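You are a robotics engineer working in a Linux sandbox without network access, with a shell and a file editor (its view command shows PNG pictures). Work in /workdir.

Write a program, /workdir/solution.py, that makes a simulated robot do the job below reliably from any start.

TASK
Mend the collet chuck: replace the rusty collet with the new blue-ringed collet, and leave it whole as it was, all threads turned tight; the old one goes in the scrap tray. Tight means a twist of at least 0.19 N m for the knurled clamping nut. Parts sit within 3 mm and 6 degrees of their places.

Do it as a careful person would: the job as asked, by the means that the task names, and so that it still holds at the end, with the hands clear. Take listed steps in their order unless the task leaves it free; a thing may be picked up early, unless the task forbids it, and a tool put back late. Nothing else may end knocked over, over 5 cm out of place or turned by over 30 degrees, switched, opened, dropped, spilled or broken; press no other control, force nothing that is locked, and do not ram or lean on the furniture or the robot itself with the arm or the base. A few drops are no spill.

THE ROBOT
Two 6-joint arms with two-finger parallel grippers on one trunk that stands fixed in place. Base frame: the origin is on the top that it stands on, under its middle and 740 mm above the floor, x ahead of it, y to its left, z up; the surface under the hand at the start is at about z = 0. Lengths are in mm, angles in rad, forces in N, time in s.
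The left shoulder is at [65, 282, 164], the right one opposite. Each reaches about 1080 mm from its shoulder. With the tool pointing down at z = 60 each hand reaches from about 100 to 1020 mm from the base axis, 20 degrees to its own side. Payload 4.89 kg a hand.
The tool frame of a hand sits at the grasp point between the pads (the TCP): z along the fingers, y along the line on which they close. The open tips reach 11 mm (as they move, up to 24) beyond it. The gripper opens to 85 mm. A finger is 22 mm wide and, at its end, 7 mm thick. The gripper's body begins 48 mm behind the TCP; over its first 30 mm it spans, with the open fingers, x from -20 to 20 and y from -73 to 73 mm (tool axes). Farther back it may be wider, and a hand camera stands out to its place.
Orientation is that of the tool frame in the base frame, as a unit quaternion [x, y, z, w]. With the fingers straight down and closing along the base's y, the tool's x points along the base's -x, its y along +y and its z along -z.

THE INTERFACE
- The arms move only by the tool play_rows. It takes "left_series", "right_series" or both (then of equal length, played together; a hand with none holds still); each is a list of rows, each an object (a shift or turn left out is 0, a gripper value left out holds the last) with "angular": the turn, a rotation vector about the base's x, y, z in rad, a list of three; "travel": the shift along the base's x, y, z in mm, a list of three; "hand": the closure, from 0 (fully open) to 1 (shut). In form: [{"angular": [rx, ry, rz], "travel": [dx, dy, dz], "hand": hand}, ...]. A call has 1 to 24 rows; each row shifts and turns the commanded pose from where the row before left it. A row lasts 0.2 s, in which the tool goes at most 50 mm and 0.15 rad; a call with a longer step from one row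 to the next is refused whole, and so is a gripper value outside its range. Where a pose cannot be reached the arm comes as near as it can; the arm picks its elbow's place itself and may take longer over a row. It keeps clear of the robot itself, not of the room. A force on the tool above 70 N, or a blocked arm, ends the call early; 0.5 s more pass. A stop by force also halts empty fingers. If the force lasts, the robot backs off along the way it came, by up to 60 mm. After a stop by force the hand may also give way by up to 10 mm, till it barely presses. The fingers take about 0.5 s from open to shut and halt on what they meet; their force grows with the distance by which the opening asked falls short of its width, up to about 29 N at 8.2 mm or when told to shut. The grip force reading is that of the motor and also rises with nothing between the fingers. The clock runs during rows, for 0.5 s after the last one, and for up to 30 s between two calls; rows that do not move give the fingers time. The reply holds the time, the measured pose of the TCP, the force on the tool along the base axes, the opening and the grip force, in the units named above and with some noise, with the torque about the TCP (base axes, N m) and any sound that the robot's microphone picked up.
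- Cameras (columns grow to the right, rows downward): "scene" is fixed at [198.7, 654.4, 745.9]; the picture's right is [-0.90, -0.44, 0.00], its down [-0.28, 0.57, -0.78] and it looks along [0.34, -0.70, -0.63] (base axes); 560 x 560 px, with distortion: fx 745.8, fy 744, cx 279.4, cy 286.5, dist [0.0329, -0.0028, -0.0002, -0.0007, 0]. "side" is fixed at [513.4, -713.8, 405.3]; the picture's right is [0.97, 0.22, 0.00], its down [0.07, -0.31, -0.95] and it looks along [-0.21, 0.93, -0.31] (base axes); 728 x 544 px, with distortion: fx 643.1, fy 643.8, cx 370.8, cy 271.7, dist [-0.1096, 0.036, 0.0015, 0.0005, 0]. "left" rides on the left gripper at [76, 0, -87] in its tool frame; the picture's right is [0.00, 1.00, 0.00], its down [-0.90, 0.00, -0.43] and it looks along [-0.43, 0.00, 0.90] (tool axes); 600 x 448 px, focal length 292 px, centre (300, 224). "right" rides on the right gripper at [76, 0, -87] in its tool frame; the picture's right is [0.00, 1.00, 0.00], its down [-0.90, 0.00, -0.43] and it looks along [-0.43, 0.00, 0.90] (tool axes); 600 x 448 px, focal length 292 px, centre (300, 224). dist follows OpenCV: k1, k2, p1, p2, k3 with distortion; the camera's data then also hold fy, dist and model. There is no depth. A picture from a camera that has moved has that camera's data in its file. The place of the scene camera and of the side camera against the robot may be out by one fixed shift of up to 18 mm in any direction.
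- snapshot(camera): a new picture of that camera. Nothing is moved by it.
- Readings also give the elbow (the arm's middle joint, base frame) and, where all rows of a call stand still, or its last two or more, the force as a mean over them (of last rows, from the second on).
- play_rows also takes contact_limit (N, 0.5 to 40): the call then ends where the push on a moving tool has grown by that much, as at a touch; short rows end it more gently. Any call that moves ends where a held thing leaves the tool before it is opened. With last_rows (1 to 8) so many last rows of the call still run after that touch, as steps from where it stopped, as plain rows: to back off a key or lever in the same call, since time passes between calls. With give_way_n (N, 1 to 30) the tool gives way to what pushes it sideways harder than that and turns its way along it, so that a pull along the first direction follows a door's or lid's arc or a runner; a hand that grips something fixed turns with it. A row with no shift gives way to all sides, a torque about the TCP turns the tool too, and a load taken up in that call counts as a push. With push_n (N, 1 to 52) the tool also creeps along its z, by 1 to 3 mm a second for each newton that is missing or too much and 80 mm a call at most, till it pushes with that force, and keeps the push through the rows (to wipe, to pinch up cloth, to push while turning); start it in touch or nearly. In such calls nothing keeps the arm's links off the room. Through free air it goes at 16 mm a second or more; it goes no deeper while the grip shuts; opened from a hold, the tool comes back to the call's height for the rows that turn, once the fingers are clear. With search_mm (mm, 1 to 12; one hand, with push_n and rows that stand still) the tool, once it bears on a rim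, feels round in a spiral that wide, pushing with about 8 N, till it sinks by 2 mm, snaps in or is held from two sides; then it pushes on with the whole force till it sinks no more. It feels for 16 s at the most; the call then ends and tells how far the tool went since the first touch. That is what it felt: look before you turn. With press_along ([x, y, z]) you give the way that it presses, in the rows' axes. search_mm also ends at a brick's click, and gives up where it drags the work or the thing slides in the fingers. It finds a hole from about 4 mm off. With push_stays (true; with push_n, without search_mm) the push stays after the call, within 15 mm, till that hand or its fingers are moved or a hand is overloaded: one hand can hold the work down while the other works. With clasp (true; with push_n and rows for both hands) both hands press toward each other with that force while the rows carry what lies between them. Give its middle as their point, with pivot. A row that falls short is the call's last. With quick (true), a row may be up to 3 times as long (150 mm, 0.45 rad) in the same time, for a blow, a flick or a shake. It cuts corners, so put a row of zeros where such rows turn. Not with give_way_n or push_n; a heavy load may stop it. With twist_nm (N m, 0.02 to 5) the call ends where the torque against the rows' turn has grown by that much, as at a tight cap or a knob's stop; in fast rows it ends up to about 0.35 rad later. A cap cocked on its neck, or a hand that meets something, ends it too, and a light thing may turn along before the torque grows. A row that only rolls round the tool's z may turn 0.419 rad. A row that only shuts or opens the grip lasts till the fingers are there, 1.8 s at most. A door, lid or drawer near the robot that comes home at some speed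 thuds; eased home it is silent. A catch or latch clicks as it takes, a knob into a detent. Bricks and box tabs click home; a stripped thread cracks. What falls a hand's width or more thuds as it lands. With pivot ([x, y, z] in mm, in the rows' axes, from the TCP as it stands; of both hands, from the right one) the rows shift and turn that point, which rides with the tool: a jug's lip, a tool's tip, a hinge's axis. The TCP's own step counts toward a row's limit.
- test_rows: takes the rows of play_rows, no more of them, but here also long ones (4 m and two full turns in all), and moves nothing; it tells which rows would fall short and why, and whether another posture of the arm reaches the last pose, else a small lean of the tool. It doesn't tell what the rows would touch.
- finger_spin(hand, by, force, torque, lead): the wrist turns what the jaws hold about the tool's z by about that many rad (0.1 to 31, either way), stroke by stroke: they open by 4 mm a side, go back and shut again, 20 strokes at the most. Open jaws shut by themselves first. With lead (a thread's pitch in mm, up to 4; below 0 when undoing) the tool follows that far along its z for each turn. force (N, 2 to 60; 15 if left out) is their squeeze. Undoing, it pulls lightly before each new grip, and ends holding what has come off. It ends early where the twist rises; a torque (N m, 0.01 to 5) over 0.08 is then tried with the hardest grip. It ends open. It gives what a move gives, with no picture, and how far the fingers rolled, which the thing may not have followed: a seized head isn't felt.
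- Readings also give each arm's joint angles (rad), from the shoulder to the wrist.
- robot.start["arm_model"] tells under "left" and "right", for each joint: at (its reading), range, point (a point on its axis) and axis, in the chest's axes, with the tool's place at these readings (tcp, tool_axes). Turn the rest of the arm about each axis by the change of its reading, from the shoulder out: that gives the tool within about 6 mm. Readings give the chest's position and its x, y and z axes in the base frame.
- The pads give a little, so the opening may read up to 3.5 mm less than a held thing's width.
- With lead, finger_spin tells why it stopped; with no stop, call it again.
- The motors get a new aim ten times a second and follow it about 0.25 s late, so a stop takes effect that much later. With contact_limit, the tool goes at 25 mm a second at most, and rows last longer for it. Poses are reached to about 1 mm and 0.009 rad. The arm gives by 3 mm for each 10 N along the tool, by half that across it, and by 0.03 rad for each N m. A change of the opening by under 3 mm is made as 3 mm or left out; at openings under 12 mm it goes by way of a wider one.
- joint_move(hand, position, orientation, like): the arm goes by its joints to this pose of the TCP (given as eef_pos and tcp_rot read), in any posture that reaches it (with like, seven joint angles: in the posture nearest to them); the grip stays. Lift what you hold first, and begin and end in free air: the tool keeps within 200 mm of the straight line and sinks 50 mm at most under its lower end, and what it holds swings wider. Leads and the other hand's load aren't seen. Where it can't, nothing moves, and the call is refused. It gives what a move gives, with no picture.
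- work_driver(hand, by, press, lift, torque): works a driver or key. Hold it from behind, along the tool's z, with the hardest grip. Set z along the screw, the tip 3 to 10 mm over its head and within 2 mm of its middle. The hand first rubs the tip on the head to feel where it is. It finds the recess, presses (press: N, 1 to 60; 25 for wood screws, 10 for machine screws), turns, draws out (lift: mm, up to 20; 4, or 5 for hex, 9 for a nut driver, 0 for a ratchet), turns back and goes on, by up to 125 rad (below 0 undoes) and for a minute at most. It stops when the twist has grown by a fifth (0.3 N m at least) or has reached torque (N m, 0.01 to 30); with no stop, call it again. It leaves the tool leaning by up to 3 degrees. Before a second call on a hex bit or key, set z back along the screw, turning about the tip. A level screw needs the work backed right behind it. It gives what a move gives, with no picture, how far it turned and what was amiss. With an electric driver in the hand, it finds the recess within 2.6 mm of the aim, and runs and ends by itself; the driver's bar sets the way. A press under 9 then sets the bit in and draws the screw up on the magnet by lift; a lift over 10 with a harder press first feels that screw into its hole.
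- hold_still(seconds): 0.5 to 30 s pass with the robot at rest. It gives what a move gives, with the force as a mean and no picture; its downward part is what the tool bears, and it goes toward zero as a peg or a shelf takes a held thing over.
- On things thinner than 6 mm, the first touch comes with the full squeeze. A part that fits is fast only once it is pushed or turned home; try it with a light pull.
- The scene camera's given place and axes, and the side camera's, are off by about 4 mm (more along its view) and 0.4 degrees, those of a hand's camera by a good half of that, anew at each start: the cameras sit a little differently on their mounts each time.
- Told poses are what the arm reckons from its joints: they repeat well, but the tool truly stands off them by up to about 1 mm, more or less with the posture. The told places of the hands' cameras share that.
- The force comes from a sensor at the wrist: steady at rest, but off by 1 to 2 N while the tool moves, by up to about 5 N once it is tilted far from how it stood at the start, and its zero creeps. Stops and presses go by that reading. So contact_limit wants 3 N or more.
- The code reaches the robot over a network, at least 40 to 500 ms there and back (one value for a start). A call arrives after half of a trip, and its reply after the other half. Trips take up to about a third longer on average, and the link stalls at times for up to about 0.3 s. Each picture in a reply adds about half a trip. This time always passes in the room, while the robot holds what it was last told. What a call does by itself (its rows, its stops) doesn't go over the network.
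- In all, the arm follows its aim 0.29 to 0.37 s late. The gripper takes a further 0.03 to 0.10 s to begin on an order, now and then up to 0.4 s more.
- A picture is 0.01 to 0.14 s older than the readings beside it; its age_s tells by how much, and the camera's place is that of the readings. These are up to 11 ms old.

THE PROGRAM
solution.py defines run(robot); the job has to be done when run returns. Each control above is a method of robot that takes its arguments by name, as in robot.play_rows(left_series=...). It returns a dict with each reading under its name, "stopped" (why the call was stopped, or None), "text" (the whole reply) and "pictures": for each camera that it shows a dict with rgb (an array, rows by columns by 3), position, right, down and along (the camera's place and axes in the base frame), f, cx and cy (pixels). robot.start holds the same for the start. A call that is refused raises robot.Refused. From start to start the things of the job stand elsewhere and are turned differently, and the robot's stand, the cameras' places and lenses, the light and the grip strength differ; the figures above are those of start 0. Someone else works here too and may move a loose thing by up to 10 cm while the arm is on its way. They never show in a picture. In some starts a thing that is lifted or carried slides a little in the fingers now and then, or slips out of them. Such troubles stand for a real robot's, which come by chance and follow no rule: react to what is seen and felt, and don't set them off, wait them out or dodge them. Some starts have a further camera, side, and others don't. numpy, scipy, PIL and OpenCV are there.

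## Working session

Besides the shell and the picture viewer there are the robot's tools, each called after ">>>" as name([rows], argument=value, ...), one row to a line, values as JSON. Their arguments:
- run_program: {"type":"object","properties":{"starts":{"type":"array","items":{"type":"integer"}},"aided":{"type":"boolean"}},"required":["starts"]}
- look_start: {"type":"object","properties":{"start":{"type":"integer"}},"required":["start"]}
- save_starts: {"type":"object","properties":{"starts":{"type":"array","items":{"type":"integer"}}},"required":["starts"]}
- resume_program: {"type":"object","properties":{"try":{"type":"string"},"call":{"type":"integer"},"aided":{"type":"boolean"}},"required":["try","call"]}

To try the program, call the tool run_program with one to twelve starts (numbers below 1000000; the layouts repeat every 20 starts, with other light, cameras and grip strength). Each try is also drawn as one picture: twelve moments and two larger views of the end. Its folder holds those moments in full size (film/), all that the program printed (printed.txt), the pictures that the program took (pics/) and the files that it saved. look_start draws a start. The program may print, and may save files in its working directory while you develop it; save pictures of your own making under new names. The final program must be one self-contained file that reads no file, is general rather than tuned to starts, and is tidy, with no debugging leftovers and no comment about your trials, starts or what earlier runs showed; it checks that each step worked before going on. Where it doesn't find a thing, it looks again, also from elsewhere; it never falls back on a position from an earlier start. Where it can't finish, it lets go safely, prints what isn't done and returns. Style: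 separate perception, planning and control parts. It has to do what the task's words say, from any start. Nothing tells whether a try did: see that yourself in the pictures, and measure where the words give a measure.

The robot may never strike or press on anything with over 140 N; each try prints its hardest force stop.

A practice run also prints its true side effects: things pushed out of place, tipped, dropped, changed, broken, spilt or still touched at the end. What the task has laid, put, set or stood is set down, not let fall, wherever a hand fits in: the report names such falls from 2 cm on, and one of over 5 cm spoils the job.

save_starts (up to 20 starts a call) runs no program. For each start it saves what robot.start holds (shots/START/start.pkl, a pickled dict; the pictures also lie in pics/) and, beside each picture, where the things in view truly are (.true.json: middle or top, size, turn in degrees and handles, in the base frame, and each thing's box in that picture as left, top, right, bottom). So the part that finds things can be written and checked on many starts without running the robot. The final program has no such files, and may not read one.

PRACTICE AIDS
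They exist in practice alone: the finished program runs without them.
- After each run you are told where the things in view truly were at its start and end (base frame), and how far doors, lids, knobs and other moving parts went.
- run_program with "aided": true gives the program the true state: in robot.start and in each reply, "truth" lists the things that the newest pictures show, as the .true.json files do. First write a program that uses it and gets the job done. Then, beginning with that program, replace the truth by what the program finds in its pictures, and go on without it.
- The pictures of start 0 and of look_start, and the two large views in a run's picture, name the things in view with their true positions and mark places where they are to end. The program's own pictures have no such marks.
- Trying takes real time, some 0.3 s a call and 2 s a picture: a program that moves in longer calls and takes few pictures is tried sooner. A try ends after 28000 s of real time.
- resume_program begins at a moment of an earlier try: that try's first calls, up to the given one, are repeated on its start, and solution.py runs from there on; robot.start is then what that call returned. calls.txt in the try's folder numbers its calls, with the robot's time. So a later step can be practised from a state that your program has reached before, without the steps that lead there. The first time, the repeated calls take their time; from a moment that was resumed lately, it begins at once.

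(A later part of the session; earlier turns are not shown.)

```bash
cd /workdir && sed -n 1,520p solution.py
```

```text
"""Mends the collet chuck: nut and thrust ring off, rusty collet to the tray, new one in, shut tight.

Things are found by fitting their outlines to the pictures of the hand cameras. Each part is
looked at again just before it is gripped, in the fingers, and after it has been put down.
"""
import collections
import contextlib
import itertools
import math
from functools import cache, cached_property
from typing import NamedTuple

import cv2
import numpy as np
from scipy import ndimage
from scipy.optimize import least_squares, minimize
from scipy.spatial.transform import Rotation

UP = np.array([0.0, 0.0, 1.0])
LEVEL = np.eye(3)[:2]
ROUND = np.linspace(0, 2 * math.pi, 48, endpoint=False)


def unit(v):
    return v / (np.linalg.norm(v, axis=-1, keepdims=True) + 1e-12)


def point(xy, z):
    return np.array([xy[0], xy[1], z], float)


def direction(heading, tilt):
    return np.array([math.sin(tilt) * math.cos(heading), math.sin(tilt) * math.sin(heading), math.cos(tilt)])


def level_gap(a, b):
    return math.hypot(a[0] - b[0], a[1] - b[1])


def wrap(angle):
    return (angle + math.pi) % (2 * math.pi) - math.pi


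# ======================================================================
# The parts
# ======================================================================

class Part(NamedTuple):
    """A turned part. Lengths are in mm, heights count from its middle."""
    name: str
    profile: tuple          # (radius, height) from the lower bore edge round the outside to the upper
    colours: tuple          # of the faces between those corners; None where it tells nothing
    marking: str = ''       # the colour that it is known by
    fit: float = 0.0        # the least edge fit that counts as seeing it
    waist: float = 0.0      # the height at which it is gripped
    bite: float = 0.0       # how far the finger tips reach beyond the waist
    lip: float = 0.0        # the length of a bore that is short enough to see through

    @property
    def radius(self):
        return max(r for r, _ in self.profile)

    @property
    def half(self):
        return self.profile[-1][1]

    @property
    def lying(self):
        """Its tilt when it lies on its side."""
        (r0, z0), (r1, z1) = self.profile[1:3]
        return math.atan2(z1 - z0, r1 - r0)


class Place(NamedTuple):
    """Where a part's middle is, which way its top points, and how well its edges fit there."""
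    at: np.ndarray
    axis: np.ndarray = UP
    fit: float = 0.0

    @property
    def tilt(self):
        return math.acos(np.clip(self.axis[2], -1, 1))

    def change_to(self, other):
        """How far the part has moved from here to there, in mm; a turn counts as at its rim."""
        return np.linalg.norm(other.at - self.at) + 20 * np.linalg.norm(other.axis - self.axis)

    def agrees_with(self, other):
        """Whether two sightings show the same place; a fallen part is seen less sharply."""
        return other is not None and self.change_to(other) < (4 if self.tilt < 0.15 else 8)


COLLET = ((8, -22), (12.3, -21.8), (16.5, 10), (16.5, 16.3), (16.5, 19), (14.5, 22.3), (7.9, 22))
NEW = Part('new collet', COLLET, ('steel', None, 'blue', None, None, 'steel'), 'blue',
           fit=0.36, waist=14.5, bite=4.0)
OLD = NEW._replace(name='rusty collet', colours=('rust', 'rust', None, None, 'rust', 'rust'),
                   marking='rust', fit=0.3)
RING = Part('thrust ring', ((10.9, -2.6), (20.0, -4.7), (20.5, 3.6), (19.2, 4.8), (10.9, 4.7)),
            ('brass', 'brass', None, 'brass'), 'brass', fit=0.4, bite=10.0, lip=7.3)
NUT = Part('nut', ((22, -19), (29, -17.5), (29, 16.4), (26, 19.4), (13.4, 19)),
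           ('black',) * 4, 'black', fit=0.36, waist=3.0, bite=12.0, lip=4.3)
FLANGE = Part('flange', ((51.5, -1.5), (50.7, 0)), (None,))

GROOVE = (16.0, 3.8)                                                 # under the ring: radius, depth
PITCH = 1.5                                                          # of the nut's thread
THREAD_TURNS = 4.0
SEAT = {FLANGE: 28.5, OLD: 69.0, NEW: 69.0, RING: 94.3, NUT: 85.0}   # middles in the whole chuck
REST = {**SEAT, NUT: SEAT[NUT] + PITCH * THREAD_TURNS}               # and when they are just put on
ENTRY = {NEW: 77.0, RING: 91.0, NUT: 99.0}                           # the chuck's top before that
CHUCK_STEPS = ((88, 18), (53, 36), (31, 62), (20, 76))               # its bulk as (radius, height)
TIGHT = 0.19                                                         # N m
TRAY_SIZE = (138.0, 108.0, 30.0)
TRAY_FLOOR = 4.0
TRAY_PLAY = 20.0                                                     # a collet may stand off its middle
BENCH = ((-80.0, 720.0), (-640.0, 640.0))                            # the x and y that are mapped
CELL = 3.0


# ======================================================================
# Perception
# ======================================================================

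DIRECTIONS = [direction(2.4 * i, math.acos(1 - (i + 0.5) / 150)) for i in range(300)]   # spread evenly


class View:
    """One picture of a hand camera. mount is the camera's shift and turn off its told place."""

    def __init__(self, picture, mount, in_the_way):
        self.rgb = np.ascontiguousarray(picture['rgb'], np.uint8)
        self.focal = picture['f']
        self.centre = np.array([picture['cx'], picture['cy']]) - 0.5
        self.told_eye = np.array(picture['position'], float)
        self.told_axes = np.array([picture[k] for k in ('right', 'down', 'along')], float)
        self.remount(mount)
        self.open = ~self.covered_by(in_the_way, 12)

    def remount(self, mount):
        self.eye = self.told_eye + mount[:3] @ self.told_axes
        self.axes = Rotation.from_rotvec(mount[3:]).as_matrix() @ self.told_axes

    def project(self, points):
        local = (points - self.eye) @ self.axes.T
        return local[..., :2] / np.maximum(local[..., 2:], 2.0) * self.focal + self.centre

    def across(self, at):
        """Two directions square to the line of sight to a point."""
        ray = unit(at - self.eye)
        side = unit(np.cross(self.axes[1], ray))
        return np.array([side, np.cross(ray, side)])

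    def sample(self, image, points):
        """What an image of this view holds at points in the room; zero outside of it."""
        pixels = self.project(points).astype(np.float32)
        values = cv2.remap(np.asarray(image, np.float32), pixels.reshape(-1, *pixels.shape[-2:]),
                           None, cv2.INTER_LINEAR)
        return values.reshape(points.shape[:-1] + image.shape[2:])

    def covered_by(self, solids, margin):
        """The pixels that convex solids, each given by its corners, take up."""
        mask = np.zeros(self.rgb.shape[:2], np.uint8)
        for corners in solids:
            hull = cv2.convexHull(np.clip(self.project(corners), -9000, 9000).astype(np.int32))
            cv2.fillConvexPoly(mask, hull, 1)
            cv2.polylines(mask, [hull], True, 1, 2 * margin + 1)
        return mask > 0

    @cached_property
    def edges(self):
        """Edge strength against its surroundings, as a vector at twice the edge's angle."""
        image = cv2.GaussianBlur(self.rgb.astype(np.float32), (0, 0), 0.9)
        gy, gx = np.gradient(image, axis=(0, 1)) / (cv2.GaussianBlur(image, (0, 0), 5) + 25)
        xx, yy, xy = (gx * gx).sum(2), (gy * gy).sum(2), (gx * gy).sum(2)
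        strength = np.sqrt(xx + yy) + 1e-6
        scale = strength * (cv2.GaussianBlur(cv2.dilate(strength, np.ones((5, 5))), (0, 0), 2) + 0.03)
        return np.dstack([xx - yy, 2 * xy]) / scale[..., None]

    @cached_property
    def colours(self):
        """A mask for each colour name, judged against the bench top."""
        image = cv2.GaussianBlur(self.rgb.astype(np.float32), (0, 0), 0.8)
        hue, sat, val = cv2.split(cv2.cvtColor(image, cv2.COLOR_RGB2HSV))
        bluish = (abs(hue - 212) < 25) & (sat > 0.2) & self.open
        if bluish.sum() < 2000:
            bluish = self.open
        bench_hue, bench_sat, bench_val = (np.median(c[bluish]) for c in (hue, sat, val))
        warm = (hue + 180) % 360 - 180
        return {
            'bench': ((abs(hue - bench_hue) < 14) & (sat > 0.62 * bench_sat)
                      & (sat < bench_sat + 0.2) & (val > 0.36 * bench_val)),
            'blue': (abs(hue - bench_hue - 8) < 16) & (sat > bench_sat + 0.13) & (val > 0.25 * bench_val),
            'red': (abs(warm + 1) < 13) & (sat > 0.42) & (val > 30),
            'rust': (abs(warm - 21) < 12) & (sat > 0.33) & (val > 20),
            'brass': (abs(warm - 48) < 16) & (sat > np.where(val > 240, 0.2, 0.4)) & (val > 0.3 * bench_val),
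            'black': ((sat < 0.3) & (val < 0.8 * bench_val)) | (val < 0.4 * bench_val),
            'steel': (sat < max(0.8 * bench_sat, 0.3)) & (val > 0.2 * bench_val),
        }


def spokes(place, eye, angles):
    """Unit vectors across a part's axis, at angles from the side that faces the eye."""
    side = unit(np.cross(place.axis, eye - place.at) + 1e-6)
    angles = np.asarray(angles)[:, None]
    return np.cos(angles) * np.cross(side, place.axis) + np.sin(angles) * side


def faces(part, place, eye, out):
    """For each face of a part: its two rims along the spokes, and where the eye sees it."""
    for (r0, z0), (r1, z1) in zip(part.profile, part.profile[1:]):
        first, second = (place.at + r * out + z * place.axis for r, z in ((r0, z0), (r1, z1)))
        normals = unit((z1 - z0) * out - (r1 - r0) * place.axis)
        yield first, second, (normals * unit(eye - first)).sum(1)


def solid(part, place):
    """Points whose hull is the part."""
    out = spokes(place, place.at + 1.0, ROUND[::3])
    return np.vstack([place.at + r * out + z * place.axis for r, z in part.profile])


def outline(part, place, eye):
    """Points on the edges of a part that the eye sees, with their directions."""
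    out = spokes(place, eye, ROUND)
    around = np.cross(place.axis, out)
    facing = [f for _, _, f in faces(part, place, eye, out)]
    points, directions = [], []
    for i, (r, z) in enumerate(part.profile):
        seen = np.max(facing[max(i - 1, 0):i + 1], axis=0) > 0.05
        points.append(place.at + r * out[seen] + z * place.axis)
        directions.append(around[seen])
    height = (eye - place.at) @ place.axis
    if part.lip and height > part.half:
        bore, top = part.profile[-1][0], place.at + part.half * place.axis
        deep = top + bore * out - part.lip * place.axis
        through = deep + (eye - deep) * part.lip / (height - part.half + part.lip)
        seen = np.linalg.norm(through - top, axis=1) < bore - 1
        points.append(deep[seen])
        directions.append(around[seen])
    distance = np.linalg.norm(np.cross(eye - place.at, place.axis)) + 1e-6
    for (r0, z0), (r1, z1) in zip(part.profile, part.profile[1:]):
        if z1 - z0 < 4:
            continue
        cosine = (r0 + (r1 - r0) * (height - z0) / (z1 - z0)) / distance
        if abs(cosine) < 0.9:
            count = int((z1 - z0) / 2 * distance / math.hypot(distance, height)) + 1
            for spoke in spokes(place, eye, [math.acos(cosine), -math.acos(cosine)]):
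                run = (r1 - r0) * spoke + (z1 - z0) * place.axis
                shares = (np.arange(count)[:, None] + 0.5) / count
                points.append(place.at + r0 * spoke + z0 * place.axis + shares * run)
                directions.append(np.tile(unit(run), (count, 1)))
    return np.vstack(points), np.vstack(directions)


def edge_fit(view, part, place, shifts=np.zeros((1, 3))):
    """How well the picture's edges follow the part's outline, for each shift of it."""
    points, directions = outline(part, place, view.eye)
    dx, dy = unit(view.project(points + 0.1 * directions) - view.project(points)).T
    wanted = np.stack([dy * dy - dx * dx, -2 * dx * dy], axis=1)
    return (view.sample(view.edges, points + shifts[:, None]) * wanted).sum(2).mean(1)


def colour_fit(view, part, place):
    """The share of the part's worst matching colour that the picture shows where it should."""
    hits = {}
    out = spokes(place, view.eye, ROUND)
    for colour, (first, second, facing) in zip(part.colours, faces(part, place, view.eye, out)):
        if colour and facing.max() > 0.15:
            weights = np.maximum(facing - 0.1, 0)
            shown = view.sample(view.colours[colour], (first + second) / 2)
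            hits[colour] = hits.get(colour, 0) + np.array([shown @ weights, weights.sum()])
    return min(shown / whole for shown, whole in hits.values()) if part.marking in hits else 0.0


def scan(view, part, place, span, step, plane=LEVEL):
    """The best of a part's places on a grid in a plane."""
    steps = np.arange(-span, span + step / 2, step)
    shifts = np.stack(np.meshgrid(steps, steps), -1).reshape(-1, 2) @ plane
    fits = edge_fit(view, part, place, shifts)
    return Place(place.at + shifts[fits.argmax()], place.axis, fits.max())


def refine(views, part, place, shifts=LEVEL, turns=()):
    """The nearest best place of a part that may shift along and turn about these directions."""
    shifts, turns = np.reshape(shifts, (-1, 3)), np.reshape(turns, (-1, 3))
    count = len(shifts) + len(turns)

    def placed(v):
        axis = Rotation.from_rotvec(0.05 * v[len(shifts):] @ turns).apply(place.axis)
        return Place(place.at + v[:len(shifts)] @ shifts + 0.7 * part.half * (place.axis - axis), axis)

    best = minimize(lambda v: -np.mean([edge_fit(view, part, placed(v)) for view in views]),
                    np.zeros(count), method='Nelder-Mead',
                    options={'initial_simplex': 0.6 * np.eye(count + 1, count, -1),
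                             'xatol': 0.03, 'fatol': 1e-3, 'maxfev': 70 * count})
    return placed(best.x)._replace(fit=-best.fun)


def hot_spots(view, mask, z, radius, count):
    """Points at height z round which a mask is dense, those that stand alone first."""
    grid = level_grid(z)
    seen = view.sample(mask & view.open, grid)
    inner = ndimage.gaussian_filter(seen, 0.55 * radius / CELL)
    alone = inner - 0.7 * ndimage.gaussian_filter(seen, 1.4 * radius / CELL)
    peaks = (alone == ndimage.maximum_filter(alone, int(1.5 * radius / CELL))) & (inner > 0.025)
    return list(grid[peaks][np.argsort(-alone[peaks])[:count]])


def level_grid(z):
    xs, ys = (np.arange(low, high, CELL) for low, high in BENCH)
    return np.stack(np.broadcast_arrays(xs[:, None], ys, float(z)), -1)


def is_plain(part, place):
    """Whether a part's edges fit at a place so well that no further look is needed."""
    return place is not None and place.fit > part.fit + 0.12


def convincing(view, part, place):
    """Whether edges and colours say that the part is there; plain edges need less of the colour."""
    return place.fit > part.fit and colour_fit(view, part, place) > (0.2 if is_plain(part, place) else 0.45)


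def find_chuck(view):
    """The place of the nut that stands over a round flange, or None."""
    found = []
    for mask in (view.colours['black'], view.colours['brass'], ~view.colours['bench']):
        for seed in hot_spots(view, mask, SEAT[NUT], NUT.radius, 5):
            nut = scan(view, NUT, Place(seed), 42, 1.2)
            flange = scan(view, FLANGE, Place(point(nut.at, SEAT[FLANGE])), 2, 0.5)
            if nut.fit > NUT.fit and flange.fit > 0.27:
                found.append(nut._replace(fit=nut.fit + flange.fit))
    return max(found, key=lambda p: p.fit, default=None)


def calibrate(views, chuck):
    """A camera's mount error and the chuck's axis, from views of the shut chuck from all round."""
    marks = []
    for view in views:
        nut = refine([view], NUT, scan(view, NUT, Place(point(chuck, SEAT[NUT])), 16, 0.5), np.eye(3))
        if not convincing(view, NUT, nut):
            continue
        below = Place(nut.at + (SEAT[FLANGE] - SEAT[NUT]) * UP)
        flange = refine([view], FLANGE, scan(view, FLANGE, below, 2.5, 0.5))
        marks.append((view, view.project(np.array([nut.at, flange.at])),
                      np.linalg.norm(nut.at - view.eye)))
    if len(marks) < 3:
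        return None

    def misses(v):
        axis = np.array([point(v[6:8], SEAT[NUT]), point(v[6:8], SEAT[FLANGE] + v[8])])
        errors = [v[:3] / 3.0, v[3:6] / 0.005, v[8:]]
        for view, pixels, distance in marks:
            view.remount(v[:6])
            errors.append(((view.project(axis) - pixels) / [[0.4], [0.8]]).ravel())
            errors.append([(np.linalg.norm(axis[0] - view.eye) - distance) / 1.2])
        return np.concatenate(errors)

    best = least_squares(misses, np.r_[np.zeros(6), chuck[:2], 0], loss='soft_l1', x_scale='jac')
    return (best.x[:6], best.x[6:8]) if np.sqrt(np.mean(best.fun ** 2)) < 2.5 else None


def find_on_chuck(view, part, chuck):
    """A part on the chuck's axis, with its height and lean, or None."""
    seat = Place(point(chuck, SEAT[part]))
    plane = np.array([UP, unit(np.cross(UP, view.eye - seat.at)) / 4])
    place = refine([view], part, scan(view, part, seat, 8, 0.5, plane), plane, LEVEL)
    return place if convincing(view, part, place) else None


def resting_places(part, foot, fallen=True):
    """The ways a part can rest on a level surface: upright, and if fallen, upside down or lying."""
    axes = [UP]
    if fallen:
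        axes += [-UP] + [direction(heading, part.lying) for heading in ROUND[::2]]
    return [Place(foot - solid(part, Place(np.zeros(3), axis))[:, 2].min() * UP, axis) for axis in axes]


def shapes_like(view, part, fallen=False):
    """Places on the bench whose edges fit a part, whatever their colour; upright unless fallen."""
    seeds = hot_spots(view, view.colours[part.marking], part.half, part.radius, 5)
    seeds += hot_spots(view, ~view.colours['bench'], part.half, part.radius, 6)
    found = []
    for seed in seeds:
        places = [scan(view, part, guess, part.radius + 4, 1.0)
                  for guess in resting_places(part, point(seed, 0), fallen)]
        for place in sorted(places, key=lambda p: -p.fit)[:4]:
            if place.fit > 0.65 * part.fit:
                lying = abs(place.axis[2]) < 0.5
                found.append(refine([view], part, place, turns=[UP] if lying else ()))
    return [p for p in found if p.fit > part.fit and on_bench(view, part, p)]


def likely_spots(view, part, fallen):
    """Where a part might be, the likeliest first; a fallen one may show by its colour alone."""
    shapes = sorted(shapes_like(view, part, fallen), key=lambda p: -p.fit - colour_fit(view, part, p))
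    if not fallen:
        return [place.at for place in shapes]
    coloured = hot_spots(view, view.colours[part.marking], part.half, part.radius, 6)
    return ([place.at for place in shapes if colour_fit(view, part, place) > 0.15]
            + [spot for spot in coloured if on_bench(view, part, Place(spot))])


def find_loose(view, part):
    """A part on the bench, standing or fallen over, or None."""
    best = None
    for fallen in (False, True):
        if best is None or best.fit < part.fit + 0.14:
            found = [p for p in shapes_like(view, part, fallen) if convincing(view, part, p)]
            best = max(found, key=lambda p: p.fit + 0.03 * p.axis[2], default=None)
    return best


def find_leaning(views, part, spot):
    """A part near a spot, at any height and in any attitude, from views from several sides."""
    x, y, z = np.mgrid[-130:131:4.0, -130:131:4.0, 6:115:4.0]
    cells = np.stack([spot[0] + x, spot[1] + y, z], -1)
    votes = 0.0
    for view in views:
        blur = 0.6 * part.radius * view.focal / np.linalg.norm(view.eye - point(spot, 30))
        marked = (view.colours[part.marking] & view.open).astype(np.float32)
        votes += np.sqrt(view.sample(cv2.GaussianBlur(marked, (0, 0), blur), cells))
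    found = []
    for _ in range(2):
        seed = cells.reshape(-1, 3)[votes.argmax()]
        votes *= np.linalg.norm(cells - seed, axis=-1) > 50
        guesses = [[scan(view, part, Place(seed, axis), part.half + 4, 1.0, view.across(seed))
                    for view in views] for axis in DIRECTIONS]
        for places in sorted(guesses, key=lambda places: -sum(p.fit for p in places))[:4]:
            pair, places = zip(*sorted(zip(views, places), key=lambda seen: -seen[1].fit)[:2])
            planes = [view.across(place.at) for view, place in zip(pair, places)]
            offsets = [plane @ place.at for plane, place in zip(planes, places)]
            middle = np.linalg.lstsq(np.vstack(planes), np.concatenate(offsets), rcond=None)[0]
            place = refine(pair, part, Place(middle, places[0].axis), np.eye(3), np.eye(3))
            if all(convincing(view, part, place) for view in pair):
                found.append(place)
    return max(found, key=lambda p: p.fit, default=None)


def find_again(view, part, last):
    """A part that still rests as it was last seen to, or None."""
    place = refine([view], part, scan(view, part, last, 5, 0.5), LEVEL, np.eye(3))
    return place if convincing(view, part, place) else None


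def ring_top(view, place, before):
    """Which way the ring's top points: away from its groove, or as before if no face shows well."""
    facing = place.axis @ unit(view.eye - place.at)
    if abs(facing) < 0.62:
        return place.axis * math.copysign(1, place.axis @ before)
    near = place.axis * math.copysign(1, facing)
    radii = GROOVE[0] + np.arange(-3, 3.1, 0.5)
    face = place.at + GROOVE[1] * near + radii[:, None, None] * spokes(place, view.eye, ROUND)
    image = cv2.GaussianBlur(view.rgb.astype(np.float32), (0, 0), 0.5)
    light = ndimage.uniform_filter1d(np.log(view.sample(image, face).mean(-1) + 10), 3, mode='wrap')
    dips = (np.minimum(light[:-6], light[6:]) - light[3:-3]).max(0)
    return -near if np.percentile(dips, 75) > 0.045 else near


def on_bench(view, part, place):
    """Whether bench top shows round a part, as it doesn't round a printed picture of it."""
    body = [solid(part, place)]
    border = view.covered_by(body, 12) & ~view.covered_by(body, 4) & view.open
    return border.any() and view.colours['bench'][border].mean() > 0.3


def bare_bench(view):
    """The pixels that show bench top: its colour in wide stretches, unlike printed patches."""
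    colour = cv2.medianBlur((view.colours['bench'] & view.open).astype(np.uint8), 5)
    labels, _ = ndimage.label(ndimage.binary_opening(colour, iterations=2))
    sizes = np.bincount(labels.ravel())
    sizes[0] = 0
    return (sizes > sizes.max() / 3)[labels]


def find_held(view, part, expected, across):
    """A part between the fingers: it may have slid, and swung about their closing line."""
    def merit(place):
        return place.fit - 0.008 * expected.change_to(place)

    ray = unit(expected.at + part.half * expected.axis - view.eye)
    shifts = np.array([side * across + slide * np.cross(ray, across)
                       for side in np.arange(-1.5, 1.6, 0.5) for slide in np.arange(-10, 10.1, 0.5)])
    places = []
    for depth, swing in itertools.product(np.arange(-6, 13, 2), np.linspace(-0.4, 0.4, 9)):
        guess = Place(expected.at + depth * ray, Rotation.from_rotvec(swing * across).apply(expected.axis))
        fits = edge_fit(view, part, guess, shifts)
        places.append(Place(guess.at + shifts[fits.argmax()], guess.axis, fits.max()))
    freedom = [2 * ray, across / 2, np.cross(ray, across) / 2]
    best = max((refine([view], part, place, freedom, [across]) for place in sorted(places, key=merit)[-4:]),
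               key=merit)
    return best if is_plain(part, best) and convincing(view, part, best) else None


def depth_in_tray(tray, points):
    """How far points lie within the tray's outline; below 0 outside of it."""
    along, across = (abs((points - tray.at) @ way) for way in (tray.axis, np.cross(UP, tray.axis)))
    return np.minimum(TRAY_SIZE[0] / 2 - along, TRAY_SIZE[1] / 2 - across)


def find_tray(view):
    """The red tray, with its length as its axis and the share of it that is seen as its fit, or None."""
    red = cv2.morphologyEx((view.colours['red'] & view.open).astype(np.uint8),
                           cv2.MORPH_OPEN, np.ones((3, 3)))
    shapes = cv2.findContours(red, cv2.RETR_EXTERNAL, cv2.CHAIN_APPROX_SIMPLE)[0]
    if not shapes:
        return None
    filled = cv2.fillConvexPoly(np.zeros_like(red), cv2.convexHull(max(shapes, key=cv2.contourArea)), 1)
    votes = np.where(filled, 1.0, -1.0) * view.open
    floor, rim = (view.sample(votes, level_grid(z)) for z in (2, TRAY_SIZE[2]))
    under = np.where(np.minimum(floor, rim) < 0, np.minimum(floor, rim), np.maximum(floor, rim))
    patch = np.stack(np.mgrid[-32:33, -32:33], -1) * CELL @ LEVEL
    found = []
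    for turn in np.arange(0, math.pi, 0.07):
        axis = direction(turn, math.pi / 2)
        shape = np.clip(depth_in_tray(Place(np.zeros(3), axis), patch) / CELL + 0.5, 0, 1)
        fits = cv2.filter2D(under, -1, shape / shape.sum(), borderType=cv2.BORDER_CONSTANT)
        found.append(Place(level_grid(TRAY_FLOOR).reshape(-1, 3)[fits.argmax()], axis, fits.max()))
    best = max(found, key=lambda p: p.fit)
    return best if best.fit > 0.15 else None
```

```bash
cd /workdir && sed -n 520,1040p solution.py
```

```text
def find_in_tray(view, part, tray):
    """A part that stands or lies in the tray, or None."""
    found = []
    for guess in resting_places(part, tray.at):
        place = refine([view], part, scan(view, part, guess, 54, 1.0))
        if convincing(view, part, place):
            found.append(place)
            if is_plain(part, place):
                break
    return max(found, key=lambda p: p.fit, default=None)


def is_bare(view, spot, radius):
    """Whether nothing is seen to stand on the bench round a spot."""
    x, y = np.mgrid[-radius:radius:CELL, -radius:radius:CELL]
    disc = spot + np.stack([x, y, 0 * x], -1)[np.hypot(x, y) < radius]
    return view.sample(view.open & ~view.colours['bench'], disc).mean() < 0.06


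# ======================================================================
# Planning: arm geometry
# ======================================================================

TOOL_DOWN = Rotation.from_quat([0, 1, 0, 0])
OTHER = {'left': 'right', 'right': 'left'}
YAWS = ROUND[::3]
PITCHES = (0.0, -0.3, 0.3, -0.55, 0.55)
MAX_LEAN = 0.82
AMPLE = 25.0        # more room than this is no better
KEEP_OFF = 20.0     # what the arms keep between each other by themselves
OPEN = 85.0
PLAY = 21.0         # how much wider than a part the fingers come to it and leave it
STANDOFF = 55.0     # how far short of a grip the hand stops to look
OVER = 168.0        # a TCP height at which the hand passes well over the chuck
HIGH = 340.0        # one at which it passes over all that stands on the bench
SMALL = 52.0        # the height that small things on the bench are taken to have
TALLEST = 280.0     # the height that nothing on the bench is taken to exceed
HEADROOM = 11.0     # under a part that is carried
POST = [((0, 0, 0), (0, 0, 100), 48), ((-90, 0, 110), (55, 0, 110), 28),
        ((0, 0, 100), (-220, 0, 1100), 27)]


class Pose(NamedTuple):
    """A TCP pose: fingers down, leant by pitch about their closing line, turned by yaw."""
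    at: np.ndarray
    yaw: float = 0.0
    pitch: float = 0.0

    @property
    def rotation(self):
        return Rotation.from_euler('ZY', [self.yaw, self.pitch]) * TOOL_DOWN

    def backed(self, distance):
        return self._replace(at=self.at - self.rotation.apply([0, 0, distance]))

    def at_height(self, z):
        return self._replace(at=point(self.at, z))

    def is_near(self, other, distance, angle):
        return (np.linalg.norm(other.at - self.at) < distance
                and (self.rotation.inv() * other.rotation).magnitude() < angle)


def tip_reach(width):
    """How far the finger tips stand beyond the TCP at an opening."""
    return math.sqrt(57.15 ** 2 - (width / 2 - 5) ** 2) - 32.1


def lowest_grip(width, pitch):
    """The TCP's height over a surface at which the fingers just reach down to it."""
    return tip_reach(width) * math.cos(pitch) + 11 * abs(math.sin(pitch))


def hand_solids(width):
    """The corners of convex solids that hold the fingers and the gripper's body, in the tool's frame."""
    tip, gap = tip_reach(width), width / 2
    knuckle = min(gap + 30, 73)
    pad = [(gap, tip), (gap + 8, tip), (gap, tip - 38), (gap + 14, tip - 22), (gap + 20, tip - 45)]
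    link = [(gap + 2, tip - 38), (knuckle, tip - 48), (73, -48), (8, -52)]
    body = [(0, -48), (40, -48), (40, -60), (0, -60)]
    return [np.array([(x, side * y, z) for y, z in shape for x in (-depth, depth)])
            for shape, depth in ((pad, 12), (link, 16), (body, 18)) for side in (-1, 1)]


@cache
def hand_surface(width):
    """Points all over the fingers, the gripper, the housings beside it and the wrist."""
    between = [(a + b) / 2 for corners in hand_solids(width)
               for a, b in itertools.combinations_with_replacement(corners, 2)]
    housings = itertools.product(np.linspace(-78, 96, 10), (-20, 0, 20), (-72, -105))
    wrist = [(42 * math.cos(a), 42 * math.sin(a), z) for a in ROUND[::4] for z in range(-240, -80, 25)]
    return np.array([*between, *housings, *wrist])


def hand_points(pose, width):
    return pose.at + pose.rotation.apply(hand_surface(width))


def segment_gaps(a, b):
    """Gaps between all pairs of two lists of capsules (start, end, radius)."""
    a0, a1, ra = (np.array(v, float) for v in zip(*a))
    b0, b1, rb = (np.array(v, float) for v in zip(*b))
    along_a = a0[:, None] + np.linspace(0, 1, 15)[None, :, None] * (a1 - a0)[:, None]
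    rel, run = along_a[:, :, None] - b0, b1 - b0
    share = np.clip((rel * run).sum(-1) / ((run * run).sum(-1) + 1e-9), 0, 1)
    return np.linalg.norm(rel - share[..., None] * run, axis=-1).min(1) - ra[:, None] - rb


class ArmShape:
    """Where the links of one arm stand, elbow up, for a pose of its tool."""

    def __init__(self, model, chest):
        joints = np.array(model['point']) + chest
        across = np.array(model['axis'][1])
        self.base = joints[0]
        self.sign = 1.0 if self.base[1] > chest[1] else -1.0

        def span(a, b):
            return np.linalg.norm(np.cross(joints[b] - joints[a], across))

        self.upper, self.fore, self.wrist = span(1, 3), span(3, 4), span(4, 6) / math.sqrt(2)
        self.offset = abs((joints[5] - self.base) @ across)
        self.tool = np.linalg.norm(model['tcp'] + chest - joints[6]) + self.wrist
        self.roll_limit = model['range'][6][1]

    def heading(self, xy):
        """The direction in which the arm points with its wrist over xy."""
        dx, dy = xy[0] - self.base[0], xy[1] - self.base[1]
        return math.atan2(dy, dx) + self.sign * math.asin(min(1.0, self.offset / math.hypot(dx, dy)))

    def roll(self, pose):
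        """The last joint's turn away from the middle of its range."""
        return wrap(pose.yaw - self.heading(pose.at))

    def links(self, pose):
        """The arm as capsules from its foot to its fingers, or None out of reach."""
        x, y, z = pose.rotation.as_matrix().T
        head = pose.at - self.tool * z
        heading = self.heading(head)
        ahead = np.array([math.cos(heading), math.sin(heading), 0])
        inward = self.sign * np.cross(ahead, UP)
        neck = np.cross(self.sign * inward, z)
        if np.linalg.norm(neck) < 0.35 or -x @ unit(neck) < math.cos(self.roll_limit):
            return None
        knuckle = head - self.wrist * unit(neck)
        out, up = (knuckle - self.base) @ ahead, knuckle[2] - self.base[2]
        reach = math.hypot(out, up)
        if out < 40 or not 170 < reach < self.upper + self.fore - 12:
            return None
        lift = math.atan2(up, out) + math.acos(
            (self.upper ** 2 + reach ** 2 - self.fore ** 2) / (2 * self.upper * reach))
        elbow = self.base + self.upper * (math.cos(lift) * ahead + math.sin(lift) * UP)
        wrist = knuckle - self.offset * inward
        side = self.offset * inward
        return [(point(self.base, 0), self.base, 72),
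                (self.base, self.base + 1.2 * side, 66),
                (self.base + side, elbow + side, 56),
                (elbow, elbow + 1.2 * side, 66),
                (elbow, wrist, 46),
                (wrist - 0.2 * side, knuckle, 46),
                (knuckle + 0.25 * (knuckle - head), head, 46),
                (head - 25 * z, pose.at - 85 * z, 44),
                (pose.at - 88 * z - 55 * x, pose.at - 88 * z + 76 * x, 24),
                (pose.at - 52 * z - 52 * y, pose.at - 52 * z + 52 * y, 24),
                (pose.at - 38 * y, pose.at + 38 * y, 20)]

    def room(self, pose):
        """How far the arm is from the rest of the robot and from its inner reach; below 0 if beyond."""
        links = self.links(pose)
        if links is None:
            return -1000.0
        return min(segment_gaps(links[6:], links[:3]).min(), segment_gaps(links[8:], links[4:5]).min(),
                   segment_gaps(links[1:], POST).min(), level_gap(links[6][1], self.base) - self.offset - 10)

    def between(self, start, end, share):
        """A pose on the way from start to end, on an arc round the arm's foot."""
        def polar(pose):
            d = pose.at - self.base
            return np.array([math.atan2(d[1], d[0]), math.hypot(d[0], d[1]), pose.at[2],
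                             self.roll(pose), pose.pitch])

        angle, radius, z, roll, pitch = polar(start) + share * (polar(end) - polar(start))
        at = point(self.base[:2] + radius * np.array([math.cos(angle), math.sin(angle)]), z)
        return Pose(at, self.heading(at) + roll, pitch)

    def sweep(self, start, end):
        """About how far the tool turns on that way."""
        return (abs(self.roll(end) - self.roll(start)) + abs(end.pitch - start.pitch)
                + abs(self.heading(end.at) - self.heading(start.at)))

    def along(self, stops):
        """Poses all along the way through some stops."""
        poses = []
        for start, end in zip(stops, stops[1:]):
            count = math.ceil(max(np.linalg.norm(end.at - start.at) / 60, self.sweep(start, end) / 0.5))
            poses += [self.between(start, end, (i + 1) / count) for i in range(count)]
        return poses or list(stops)

    def parks(self):
        """Poses in which the arm can wait, high over its own side of the bench."""
        for angle, radius, z in itertools.product(np.arange(-0.6, 1.0, 0.25), (260, 340, 440),
                                                  (HIGH, HIGH + 150, HIGH + 300)):
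            at = point(self.base[:2] + radius * np.array([math.cos(angle), self.sign * math.sin(angle)]), z)
            pose = Pose(at, self.heading(at))
            if self.sign * at[1] > 240 and self.room(pose) > 10 and all(
                    max(abs(a[1]), abs(b[1])) + r < 700 for a, b, r in self.links(pose)):
                yield pose


# ======================================================================
# Planning: free room, grips and ways
# ======================================================================

class BenchMap:
    """What has been seen of the bench top, and where the things of the job are."""

    def __init__(self):
        self.grid = level_grid(0)
        self.free = np.zeros(self.grid.shape[:2], bool)
        self.chuck = None
        self.tray = None
        self.parts = {}

    def disc(self, xy, radius):
        return np.linalg.norm(self.grid[..., :2] - xy[:2], axis=-1) < radius

    def add(self, view):
        self.free |= view.sample(bare_bench(view), self.grid) > 0.5

    def heights(self, without=None):
        """A height for each cell. What is wide and not known is taken to rise away from the robot."""
        if self.chuck is None:
            return np.full(self.free.shape, TALLEST)
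        known = [(self.chuck, radius, height) for radius, height in CHUCK_STEPS]
        in_tray = depth_in_tray(self.tray, self.grid)
        unknown = ~self.free & (in_tray < -20)
        for part, place in self.parts.items():
            reach = part.radius + part.half * math.sin(place.tilt) / 2
            unknown &= ~self.disc(place.at, reach + 12)
            if part is not without:
                known.append((place.at, reach, solid(part, place)[:, 2].max()))
        for at, radius, _ in known:
            unknown &= ~self.disc(at, radius)
        unknown = ndimage.binary_opening(unknown, iterations=2)
        wide = cv2.morphologyEx(unknown.astype(np.uint8), cv2.MORPH_OPEN, np.ones((41, 41)))
        rise = np.zeros(wide.shape)
        for row in range(1, len(rise)):
            rise[row] = (rise[row - 1] + 1.45 * CELL) * wide[row] * (self.grid[row, 0, 0] > self.chuck[0])
        walls = TRAY_SIZE[2] * (abs(in_tray) < 7)
        heights = np.max([SMALL * unknown, np.minimum(rise, TALLEST), walls], axis=0)
        for at, radius, height in known:
            heights = np.maximum(heights, height * self.disc(at, radius))
        return heights

    def straddles_tray(self, points):
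        """Whether points reach down on both sides of the tray's wall."""
        low = points[points[:, 2] < TRAY_SIZE[2]]
        return len(low) > 0 and 0 < (depth_in_tray(self.tray, low) > 2).mean() < 1

    def gap_finder(self, without=None):
        """A function that gives the level gap from points to whatever is as high as they are."""
        heights = self.heights(without)
        gaps = CELL * np.array([cv2.distanceTransform((heights <= z).astype(np.uint8), cv2.DIST_L2, 5)
                                - cv2.distanceTransform((heights > z).astype(np.uint8), cv2.DIST_L2, 5)
                                for z in range(0, int(HIGH), 6)]).clip(-100, 100)

        def gap(points):
            cells = (points - self.grid[0, 0] - 3 * UP) / [CELL, CELL, 6] + [0.5, 0.5, 0]
            i, j, level = np.clip(cells, 0, np.array(gaps.shape)[[1, 2, 0]] - 1).astype(int).T
            return gaps[level, i, j]

        return gap


class Option(NamedTuple):
    """A pose that a hand might go to."""
    pose: Pose
    cost: float = 0.0                   # what speaks against it, in mm of room
    short: np.ndarray = np.zeros(3)     # from the pose to where the hand stops first
    width: float = OPEN                 # the opening of empty fingers there
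    side: str = ''
    then: tuple = ()                    # options that will be needed next

    @property
    def stop(self):
        return self.pose._replace(at=self.pose.at + self.short)

    @property
    def way(self):
        return [self.pose, self.stop, self.stop.at_height(max(OVER, self.stop.at[2]))]


class Hold(NamedTuple):
    """A part in a hand: its middle and its axis in the tool's frame."""
    part: Part
    at: np.ndarray
    axis: np.ndarray

    @classmethod
    def of(cls, part, place, at, rotation):
        return cls(part, rotation.inv().apply(place.at - at), rotation.inv().apply(place.axis))

    def place(self, at, rotation):
        return Place(at + rotation.apply(self.at), rotation.apply(self.axis))

    @property
    def endwise(self):
        return abs(self.axis[1]) > 0.7

    @property
    def width(self):
        return 2 * (self.part.half if self.endwise else self.part.radius)

    def centred(self):
        """The hold after the closing fingers have squared the part and pushed it to their middle."""
        axis = unit(self.axis * ([0, 1, 0] if self.endwise else [1, 0, 1]))
        return self._replace(at=self.at * [1, 0, 1], axis=axis)

    @property
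    def swing(self):
        """The pitch of the tool at which the part is upright; none will do if it is held by its ends."""
        return math.inf if self.endwise else math.atan2(self.axis[0], -self.axis[2])

    def standing_on(self, foot, yaw):
        """The tool's pose that rests the part on a point: upright if it can, else lying or upside down."""
        pitches = [self.swing - math.copysign(tilt, self.swing) for tilt in (0, self.part.lying, math.pi)]
        pitch = next((pitch for pitch in pitches if abs(pitch) < MAX_LEAN + 0.28), 0.0)
        pose = Pose(np.zeros(3), yaw, float(np.clip(pitch, -MAX_LEAN, MAX_LEAN)))
        place = self.place(pose.at, pose.rotation)
        depth = solid(self.part, place)[:, 2].min()
        if foot[2] <= TRAY_FLOOR:
            depth = min(depth, -lowest_grip(self.width, pose.pitch))
        return pose._replace(at=foot - point(place.at, depth))


def gripping(part, place, yaw, pitch=0.0):
    """The option that has a part's waist or its ends between the pads, with the tips above the ground."""
    rotation = Pose(place.at, yaw, pitch).rotation
    hold = Hold.of(part, place, place.at, rotation)
    askew = math.acos(np.clip(-hold.axis[2], -1, 1))
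    pose = Pose(place.at if hold.endwise else place.at + part.waist * place.axis, yaw, pitch)
    pose = pose.backed(tip_reach(hold.width) - (part.bite - 7 * askew if askew < 0.45 else 6.0))
    ground = np.clip(solid(part, place)[:, 2].min(), 0, TRAY_FLOOR)
    pose = pose.at_height(max(pose.at[2], ground + lowest_grip(hold.width, pitch)))
    swings = int(askew > MAX_LEAN + 0.1) + int(askew > 3 * MAX_LEAN)
    cost = 35 * min(askew, 0.6) + 21 * swings + 5 * abs(pitch) + 2 * hold.endwise
    return Option(pose, cost, -STANDOFF * rotation.apply(UP), hold.width + PLAY)


def grips(part, place):
    """Grips square to a part's axis, from which a swing rights it; and by the ends, if it lies and is long."""
    lean = MAX_LEAN - 0.05
    if place.tilt < 0.15:
        shallow = part is RING or place.at[2] > 2 * part.half
        turns = itertools.product(YAWS, PITCHES[:3] if shallow else PITCHES)
    elif place.tilt > math.pi - 0.15:
        turns = itertools.product(YAWS, (*PITCHES[:3], -lean, lean))
    else:
        heading = math.atan2(place.axis[1], place.axis[0])
        turns = [turn for pitch in (min(place.tilt, lean), 0.3, 0.0, -0.3)
                 for turn in ((heading, pitch), (heading + math.pi, -pitch))]
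        if part.half > part.radius and abs(place.axis[2]) < 0.3:
            turns += itertools.product((heading - math.pi / 2, heading + math.pi / 2), PITCHES)
    return [gripping(part, place, yaw, pitch) for yaw, pitch in turns]


def setting_down(hold, spot, yaw, height):
    """The option that rests a part on a spot; one that is yet to be righted needs room for the swing."""
    pose = hold.standing_on(spot, yaw)
    place = hold.place(pose.at, pose.rotation)
    leans = (-MAX_LEAN, MAX_LEAN) if place.tilt > 1 and hold.part is not OLD else ()
    swing = tuple(gripping(hold.part, place, yaw + hold.endwise * math.pi / 2, lean) for lean in leans)
    return Option(pose, short=height * UP, width=hold.width + PLAY, then=swing)


def tray_spots(tray):
    """Points on the tray's floor where a collet stands clear of the walls, each with a cost."""
    return [(tray.at, 0.0)] + [(tray.at + TRAY_PLAY * np.array([math.cos(a), math.sin(a), 0]), 4.0)
                               for a in ROUND[::8]]


def viewpoints(xy, z, yaws=YAWS):
    """Poses at one height from which a hand's camera has a point well in view."""
    return [Option(Pose(point(xy, z) + past * np.array([math.cos(yaw), math.sin(yaw), 0]), yaw),
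                   abs(past) / 10) for yaw in yaws for past in (0, -60, 100)]


def distinct(start, stops):
    """The stops of a way, less those that lead no farther than the one before."""
    return [stop for before, stop in zip([start] + stops, stops) if not before.is_near(stop, 3, 0.03)]


class Planner:
    """Picks hands, poses and ways that keep clear of the things on the bench and of the robot."""

    def __init__(self, shapes, bench):
        self.shapes, self.bench = shapes, bench
        self.parks = {side: list(shape.parks()) for side, shape in shapes.items()}
        self.parked = {side: [link for pose in poses for link in shapes[side].links(pose)]
                       for side, poses in self.parks.items()}
        self.failures = []

    def room_by_park(self, side, poses):
        """For each park of the other arm, the least gap that it leaves to these poses."""
        count = len(self.parks[OTHER[side]])
        gaps = [segment_gaps(links, self.parked[OTHER[side]]).min(0).reshape(count, -1).min(1)
                for links in map(self.shapes[side].links, poses) if links]
        return np.min(gaps + [np.full(count, 1000.0)], axis=0)

    def route(self, start, end):
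        """Stops from start to end: up, across no farther out than the chuck, and down."""
        if start.at_height(end.at[2]).is_near(end, 25, 0.25):
            return [end]
        z = max(OVER, min(start.at[2], end.at[2]))
        if end.at[2] >= HIGH:
            z = max(z, HIGH)
        stops = [start.at_height(max(z, start.at[2])), end.at_height(max(z, end.at[2]))]
        if start.at[2] > HIGH - 10:
            stops[1] = end.at_height(max(HIGH, end.at[2]))
        elif z < HIGH and abs(end.at[1] - start.at[1]) > 100:
            lane = self.bench.chuck[0] + 50
            stops[1:1] = [stop._replace(at=np.array([lane, *stop.at[1:]]))
                          for stop in stops if stop.at[0] > lane + 60]
        return distinct(start, stops + [end])

    def low_route(self, side, start, end, hold):
        """Stops that take a part no higher than need be, so that it can't fall far; or None."""
        gap = self.bench.gap_finder(hold.part)
        way = [self.shapes[side].between(start, end, share).at_height(0) for share in np.linspace(0, 1, 30)]
        loads = [solid(hold.part, hold.place(pose.at, pose.rotation)) for pose in way]
        points = np.vstack(loads + [hand_points(pose, hold.width) for pose in way])
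        for z in np.arange(SMALL - points[:, 2].min(), OVER, 2):
            if gap(points + z * UP).min() > 12:
                ends = [pose.at_height(max(z + HEADROOM, pose.at[2])) for pose in (start, end)]
                return distinct(start, ends + [end])
        return None

    def routes(self, side, start, end, hold):
        """The direct ways, then one that turns the hand over the chuck, where both arms have room."""
        low = self.low_route(side, start, end, hold) if hold else None
        if low is not None:
            yield low
        yield self.route(start, end)
        if self.bench.chuck is None:
            return
        shape, hub = self.shapes[side], point(self.bench.chuck, OVER)
        first, second = (Pose(hub, shape.heading(hub) + shape.roll(pose), pose.pitch) for pose in (start, end))
        yield self.route(start, first) + self.route(first, second) + self.route(second, end)

    def best(self, options, without=None):
        """The option with the most room for its cost, or None; what failed before comes last."""
        gap = self.bench.gap_finder(without)
        rated = []
        for option in options:
            shape, pose = self.shapes[option.side], option.pose
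            cost = option.cost + 30 * max(0.0, abs(shape.roll(pose)) - 2.4)
            for old in self.failures:
                if old.side == option.side and level_gap(old.pose.at, pose.at) < 40:
                    cost += 30 if pose.is_near(old.pose, 40, 0.2) else 5
            way = [stop for step in (option, *option.then) for stop in step.way]
            points = np.vstack([hand_points(step.pose, step.width) for step in (option, *option.then)])
            room = min(AMPLE, gap(points).min() + 8, *map(shape.room, way))
            if (room > -AMPLE and gap(hand_points(option.stop, option.width)).min() > 0
                    and not self.bench.straddles_tray(points)):
                rated.append((room, cost, way, option))
        best_score, best = -math.inf, None
        for room, cost, way, option in sorted(rated, key=lambda r: r[1] - r[0]):
            if room - cost <= best_score:
                break
            score = min(room, self.room_by_park(option.side, way).max() - KEEP_OFF) - cost
            if score > best_score:
                best_score, best = score, option
        return best

    def lookouts(self):
        """High poses from which the hand cameras see the bench, the most telling first."""
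        for x, y, yaw, pitch in ((400, 210, 0, 0.62), (350, 130, 0, 0.1), (330, 380, 0, 0.3),
                                 (330, 240, -1.2, 0), (330, 240, 1.2, 0), (520, 200, 0, 0.3)):
            for side, shape in self.shapes.items():
                yield Option(Pose(np.array([x, shape.sign * y, HIGH]), shape.sign * yaw, pitch), side=side)

    def spinner(self):
        """The hand that has the most room to turn all the way round over the chuck."""
        poses = [Pose(point(self.bench.chuck, SEAT[NUT]), yaw) for yaw in YAWS]
        return max(self.shapes, key=lambda side: min(
            np.median([self.shapes[side].room(pose) for pose in poses]),
            self.room_by_park(side, poses).max()))

    def free_spots(self, side, without, count=8):
        """Bare spots near the chuck that a hand reaches well, each with a cost."""
        spots = self.bench.grid[::6, ::6].reshape(-1, 3)
        offsets = spots[:, :2] - self.bench.chuck
        costs = (0.08 * np.linalg.norm(offsets, axis=1) + 0.1 * np.maximum(offsets[:, 0] - 40, 0)
                 + 0.02 * np.linalg.norm(spots - self.bench.parts[without].at, axis=1)
                 - np.minimum(self.bench.gap_finder(without)(spots), 80))
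        shape, found = self.shapes[side], []
        for i in np.argsort(costs)[:600]:
            if spots[i, 0] < 90 or any(level_gap(spots[i], other) < 45 for other, _ in found):
                continue
            way = Option(Pose(point(spots[i], 30), shape.heading(spots[i]))).way[1:]
            if min(*map(shape.room, way), self.room_by_park(side, way).max() - KEEP_OFF) > AMPLE:
                found.append((spots[i], costs[i]))
                if len(found) == count:
                    break
        return found

    def room_beside(self, side, way, other):
        """The least gap between an arm on a way and the other arm in a pose."""
        waiting = self.shapes[OTHER[side]].links(other)
        return min((segment_gaps(links, waiting).min() for links in map(self.shapes[side].links, way)
                    if links and waiting), default=0.0)

    def parks_clear_of(self, side, way, other):
        """Where the other arm may wait while this one goes a way; nowhere if it is clear already."""
        now = self.room_beside(side, way, other)
        if now > AMPLE:
            return []
        parks, gaps = self.parks[OTHER[side]], self.room_by_park(side, way)
        scores = np.minimum(gaps, 90) - [0.01 * np.linalg.norm(park.at - other.at) for park in parks]
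```

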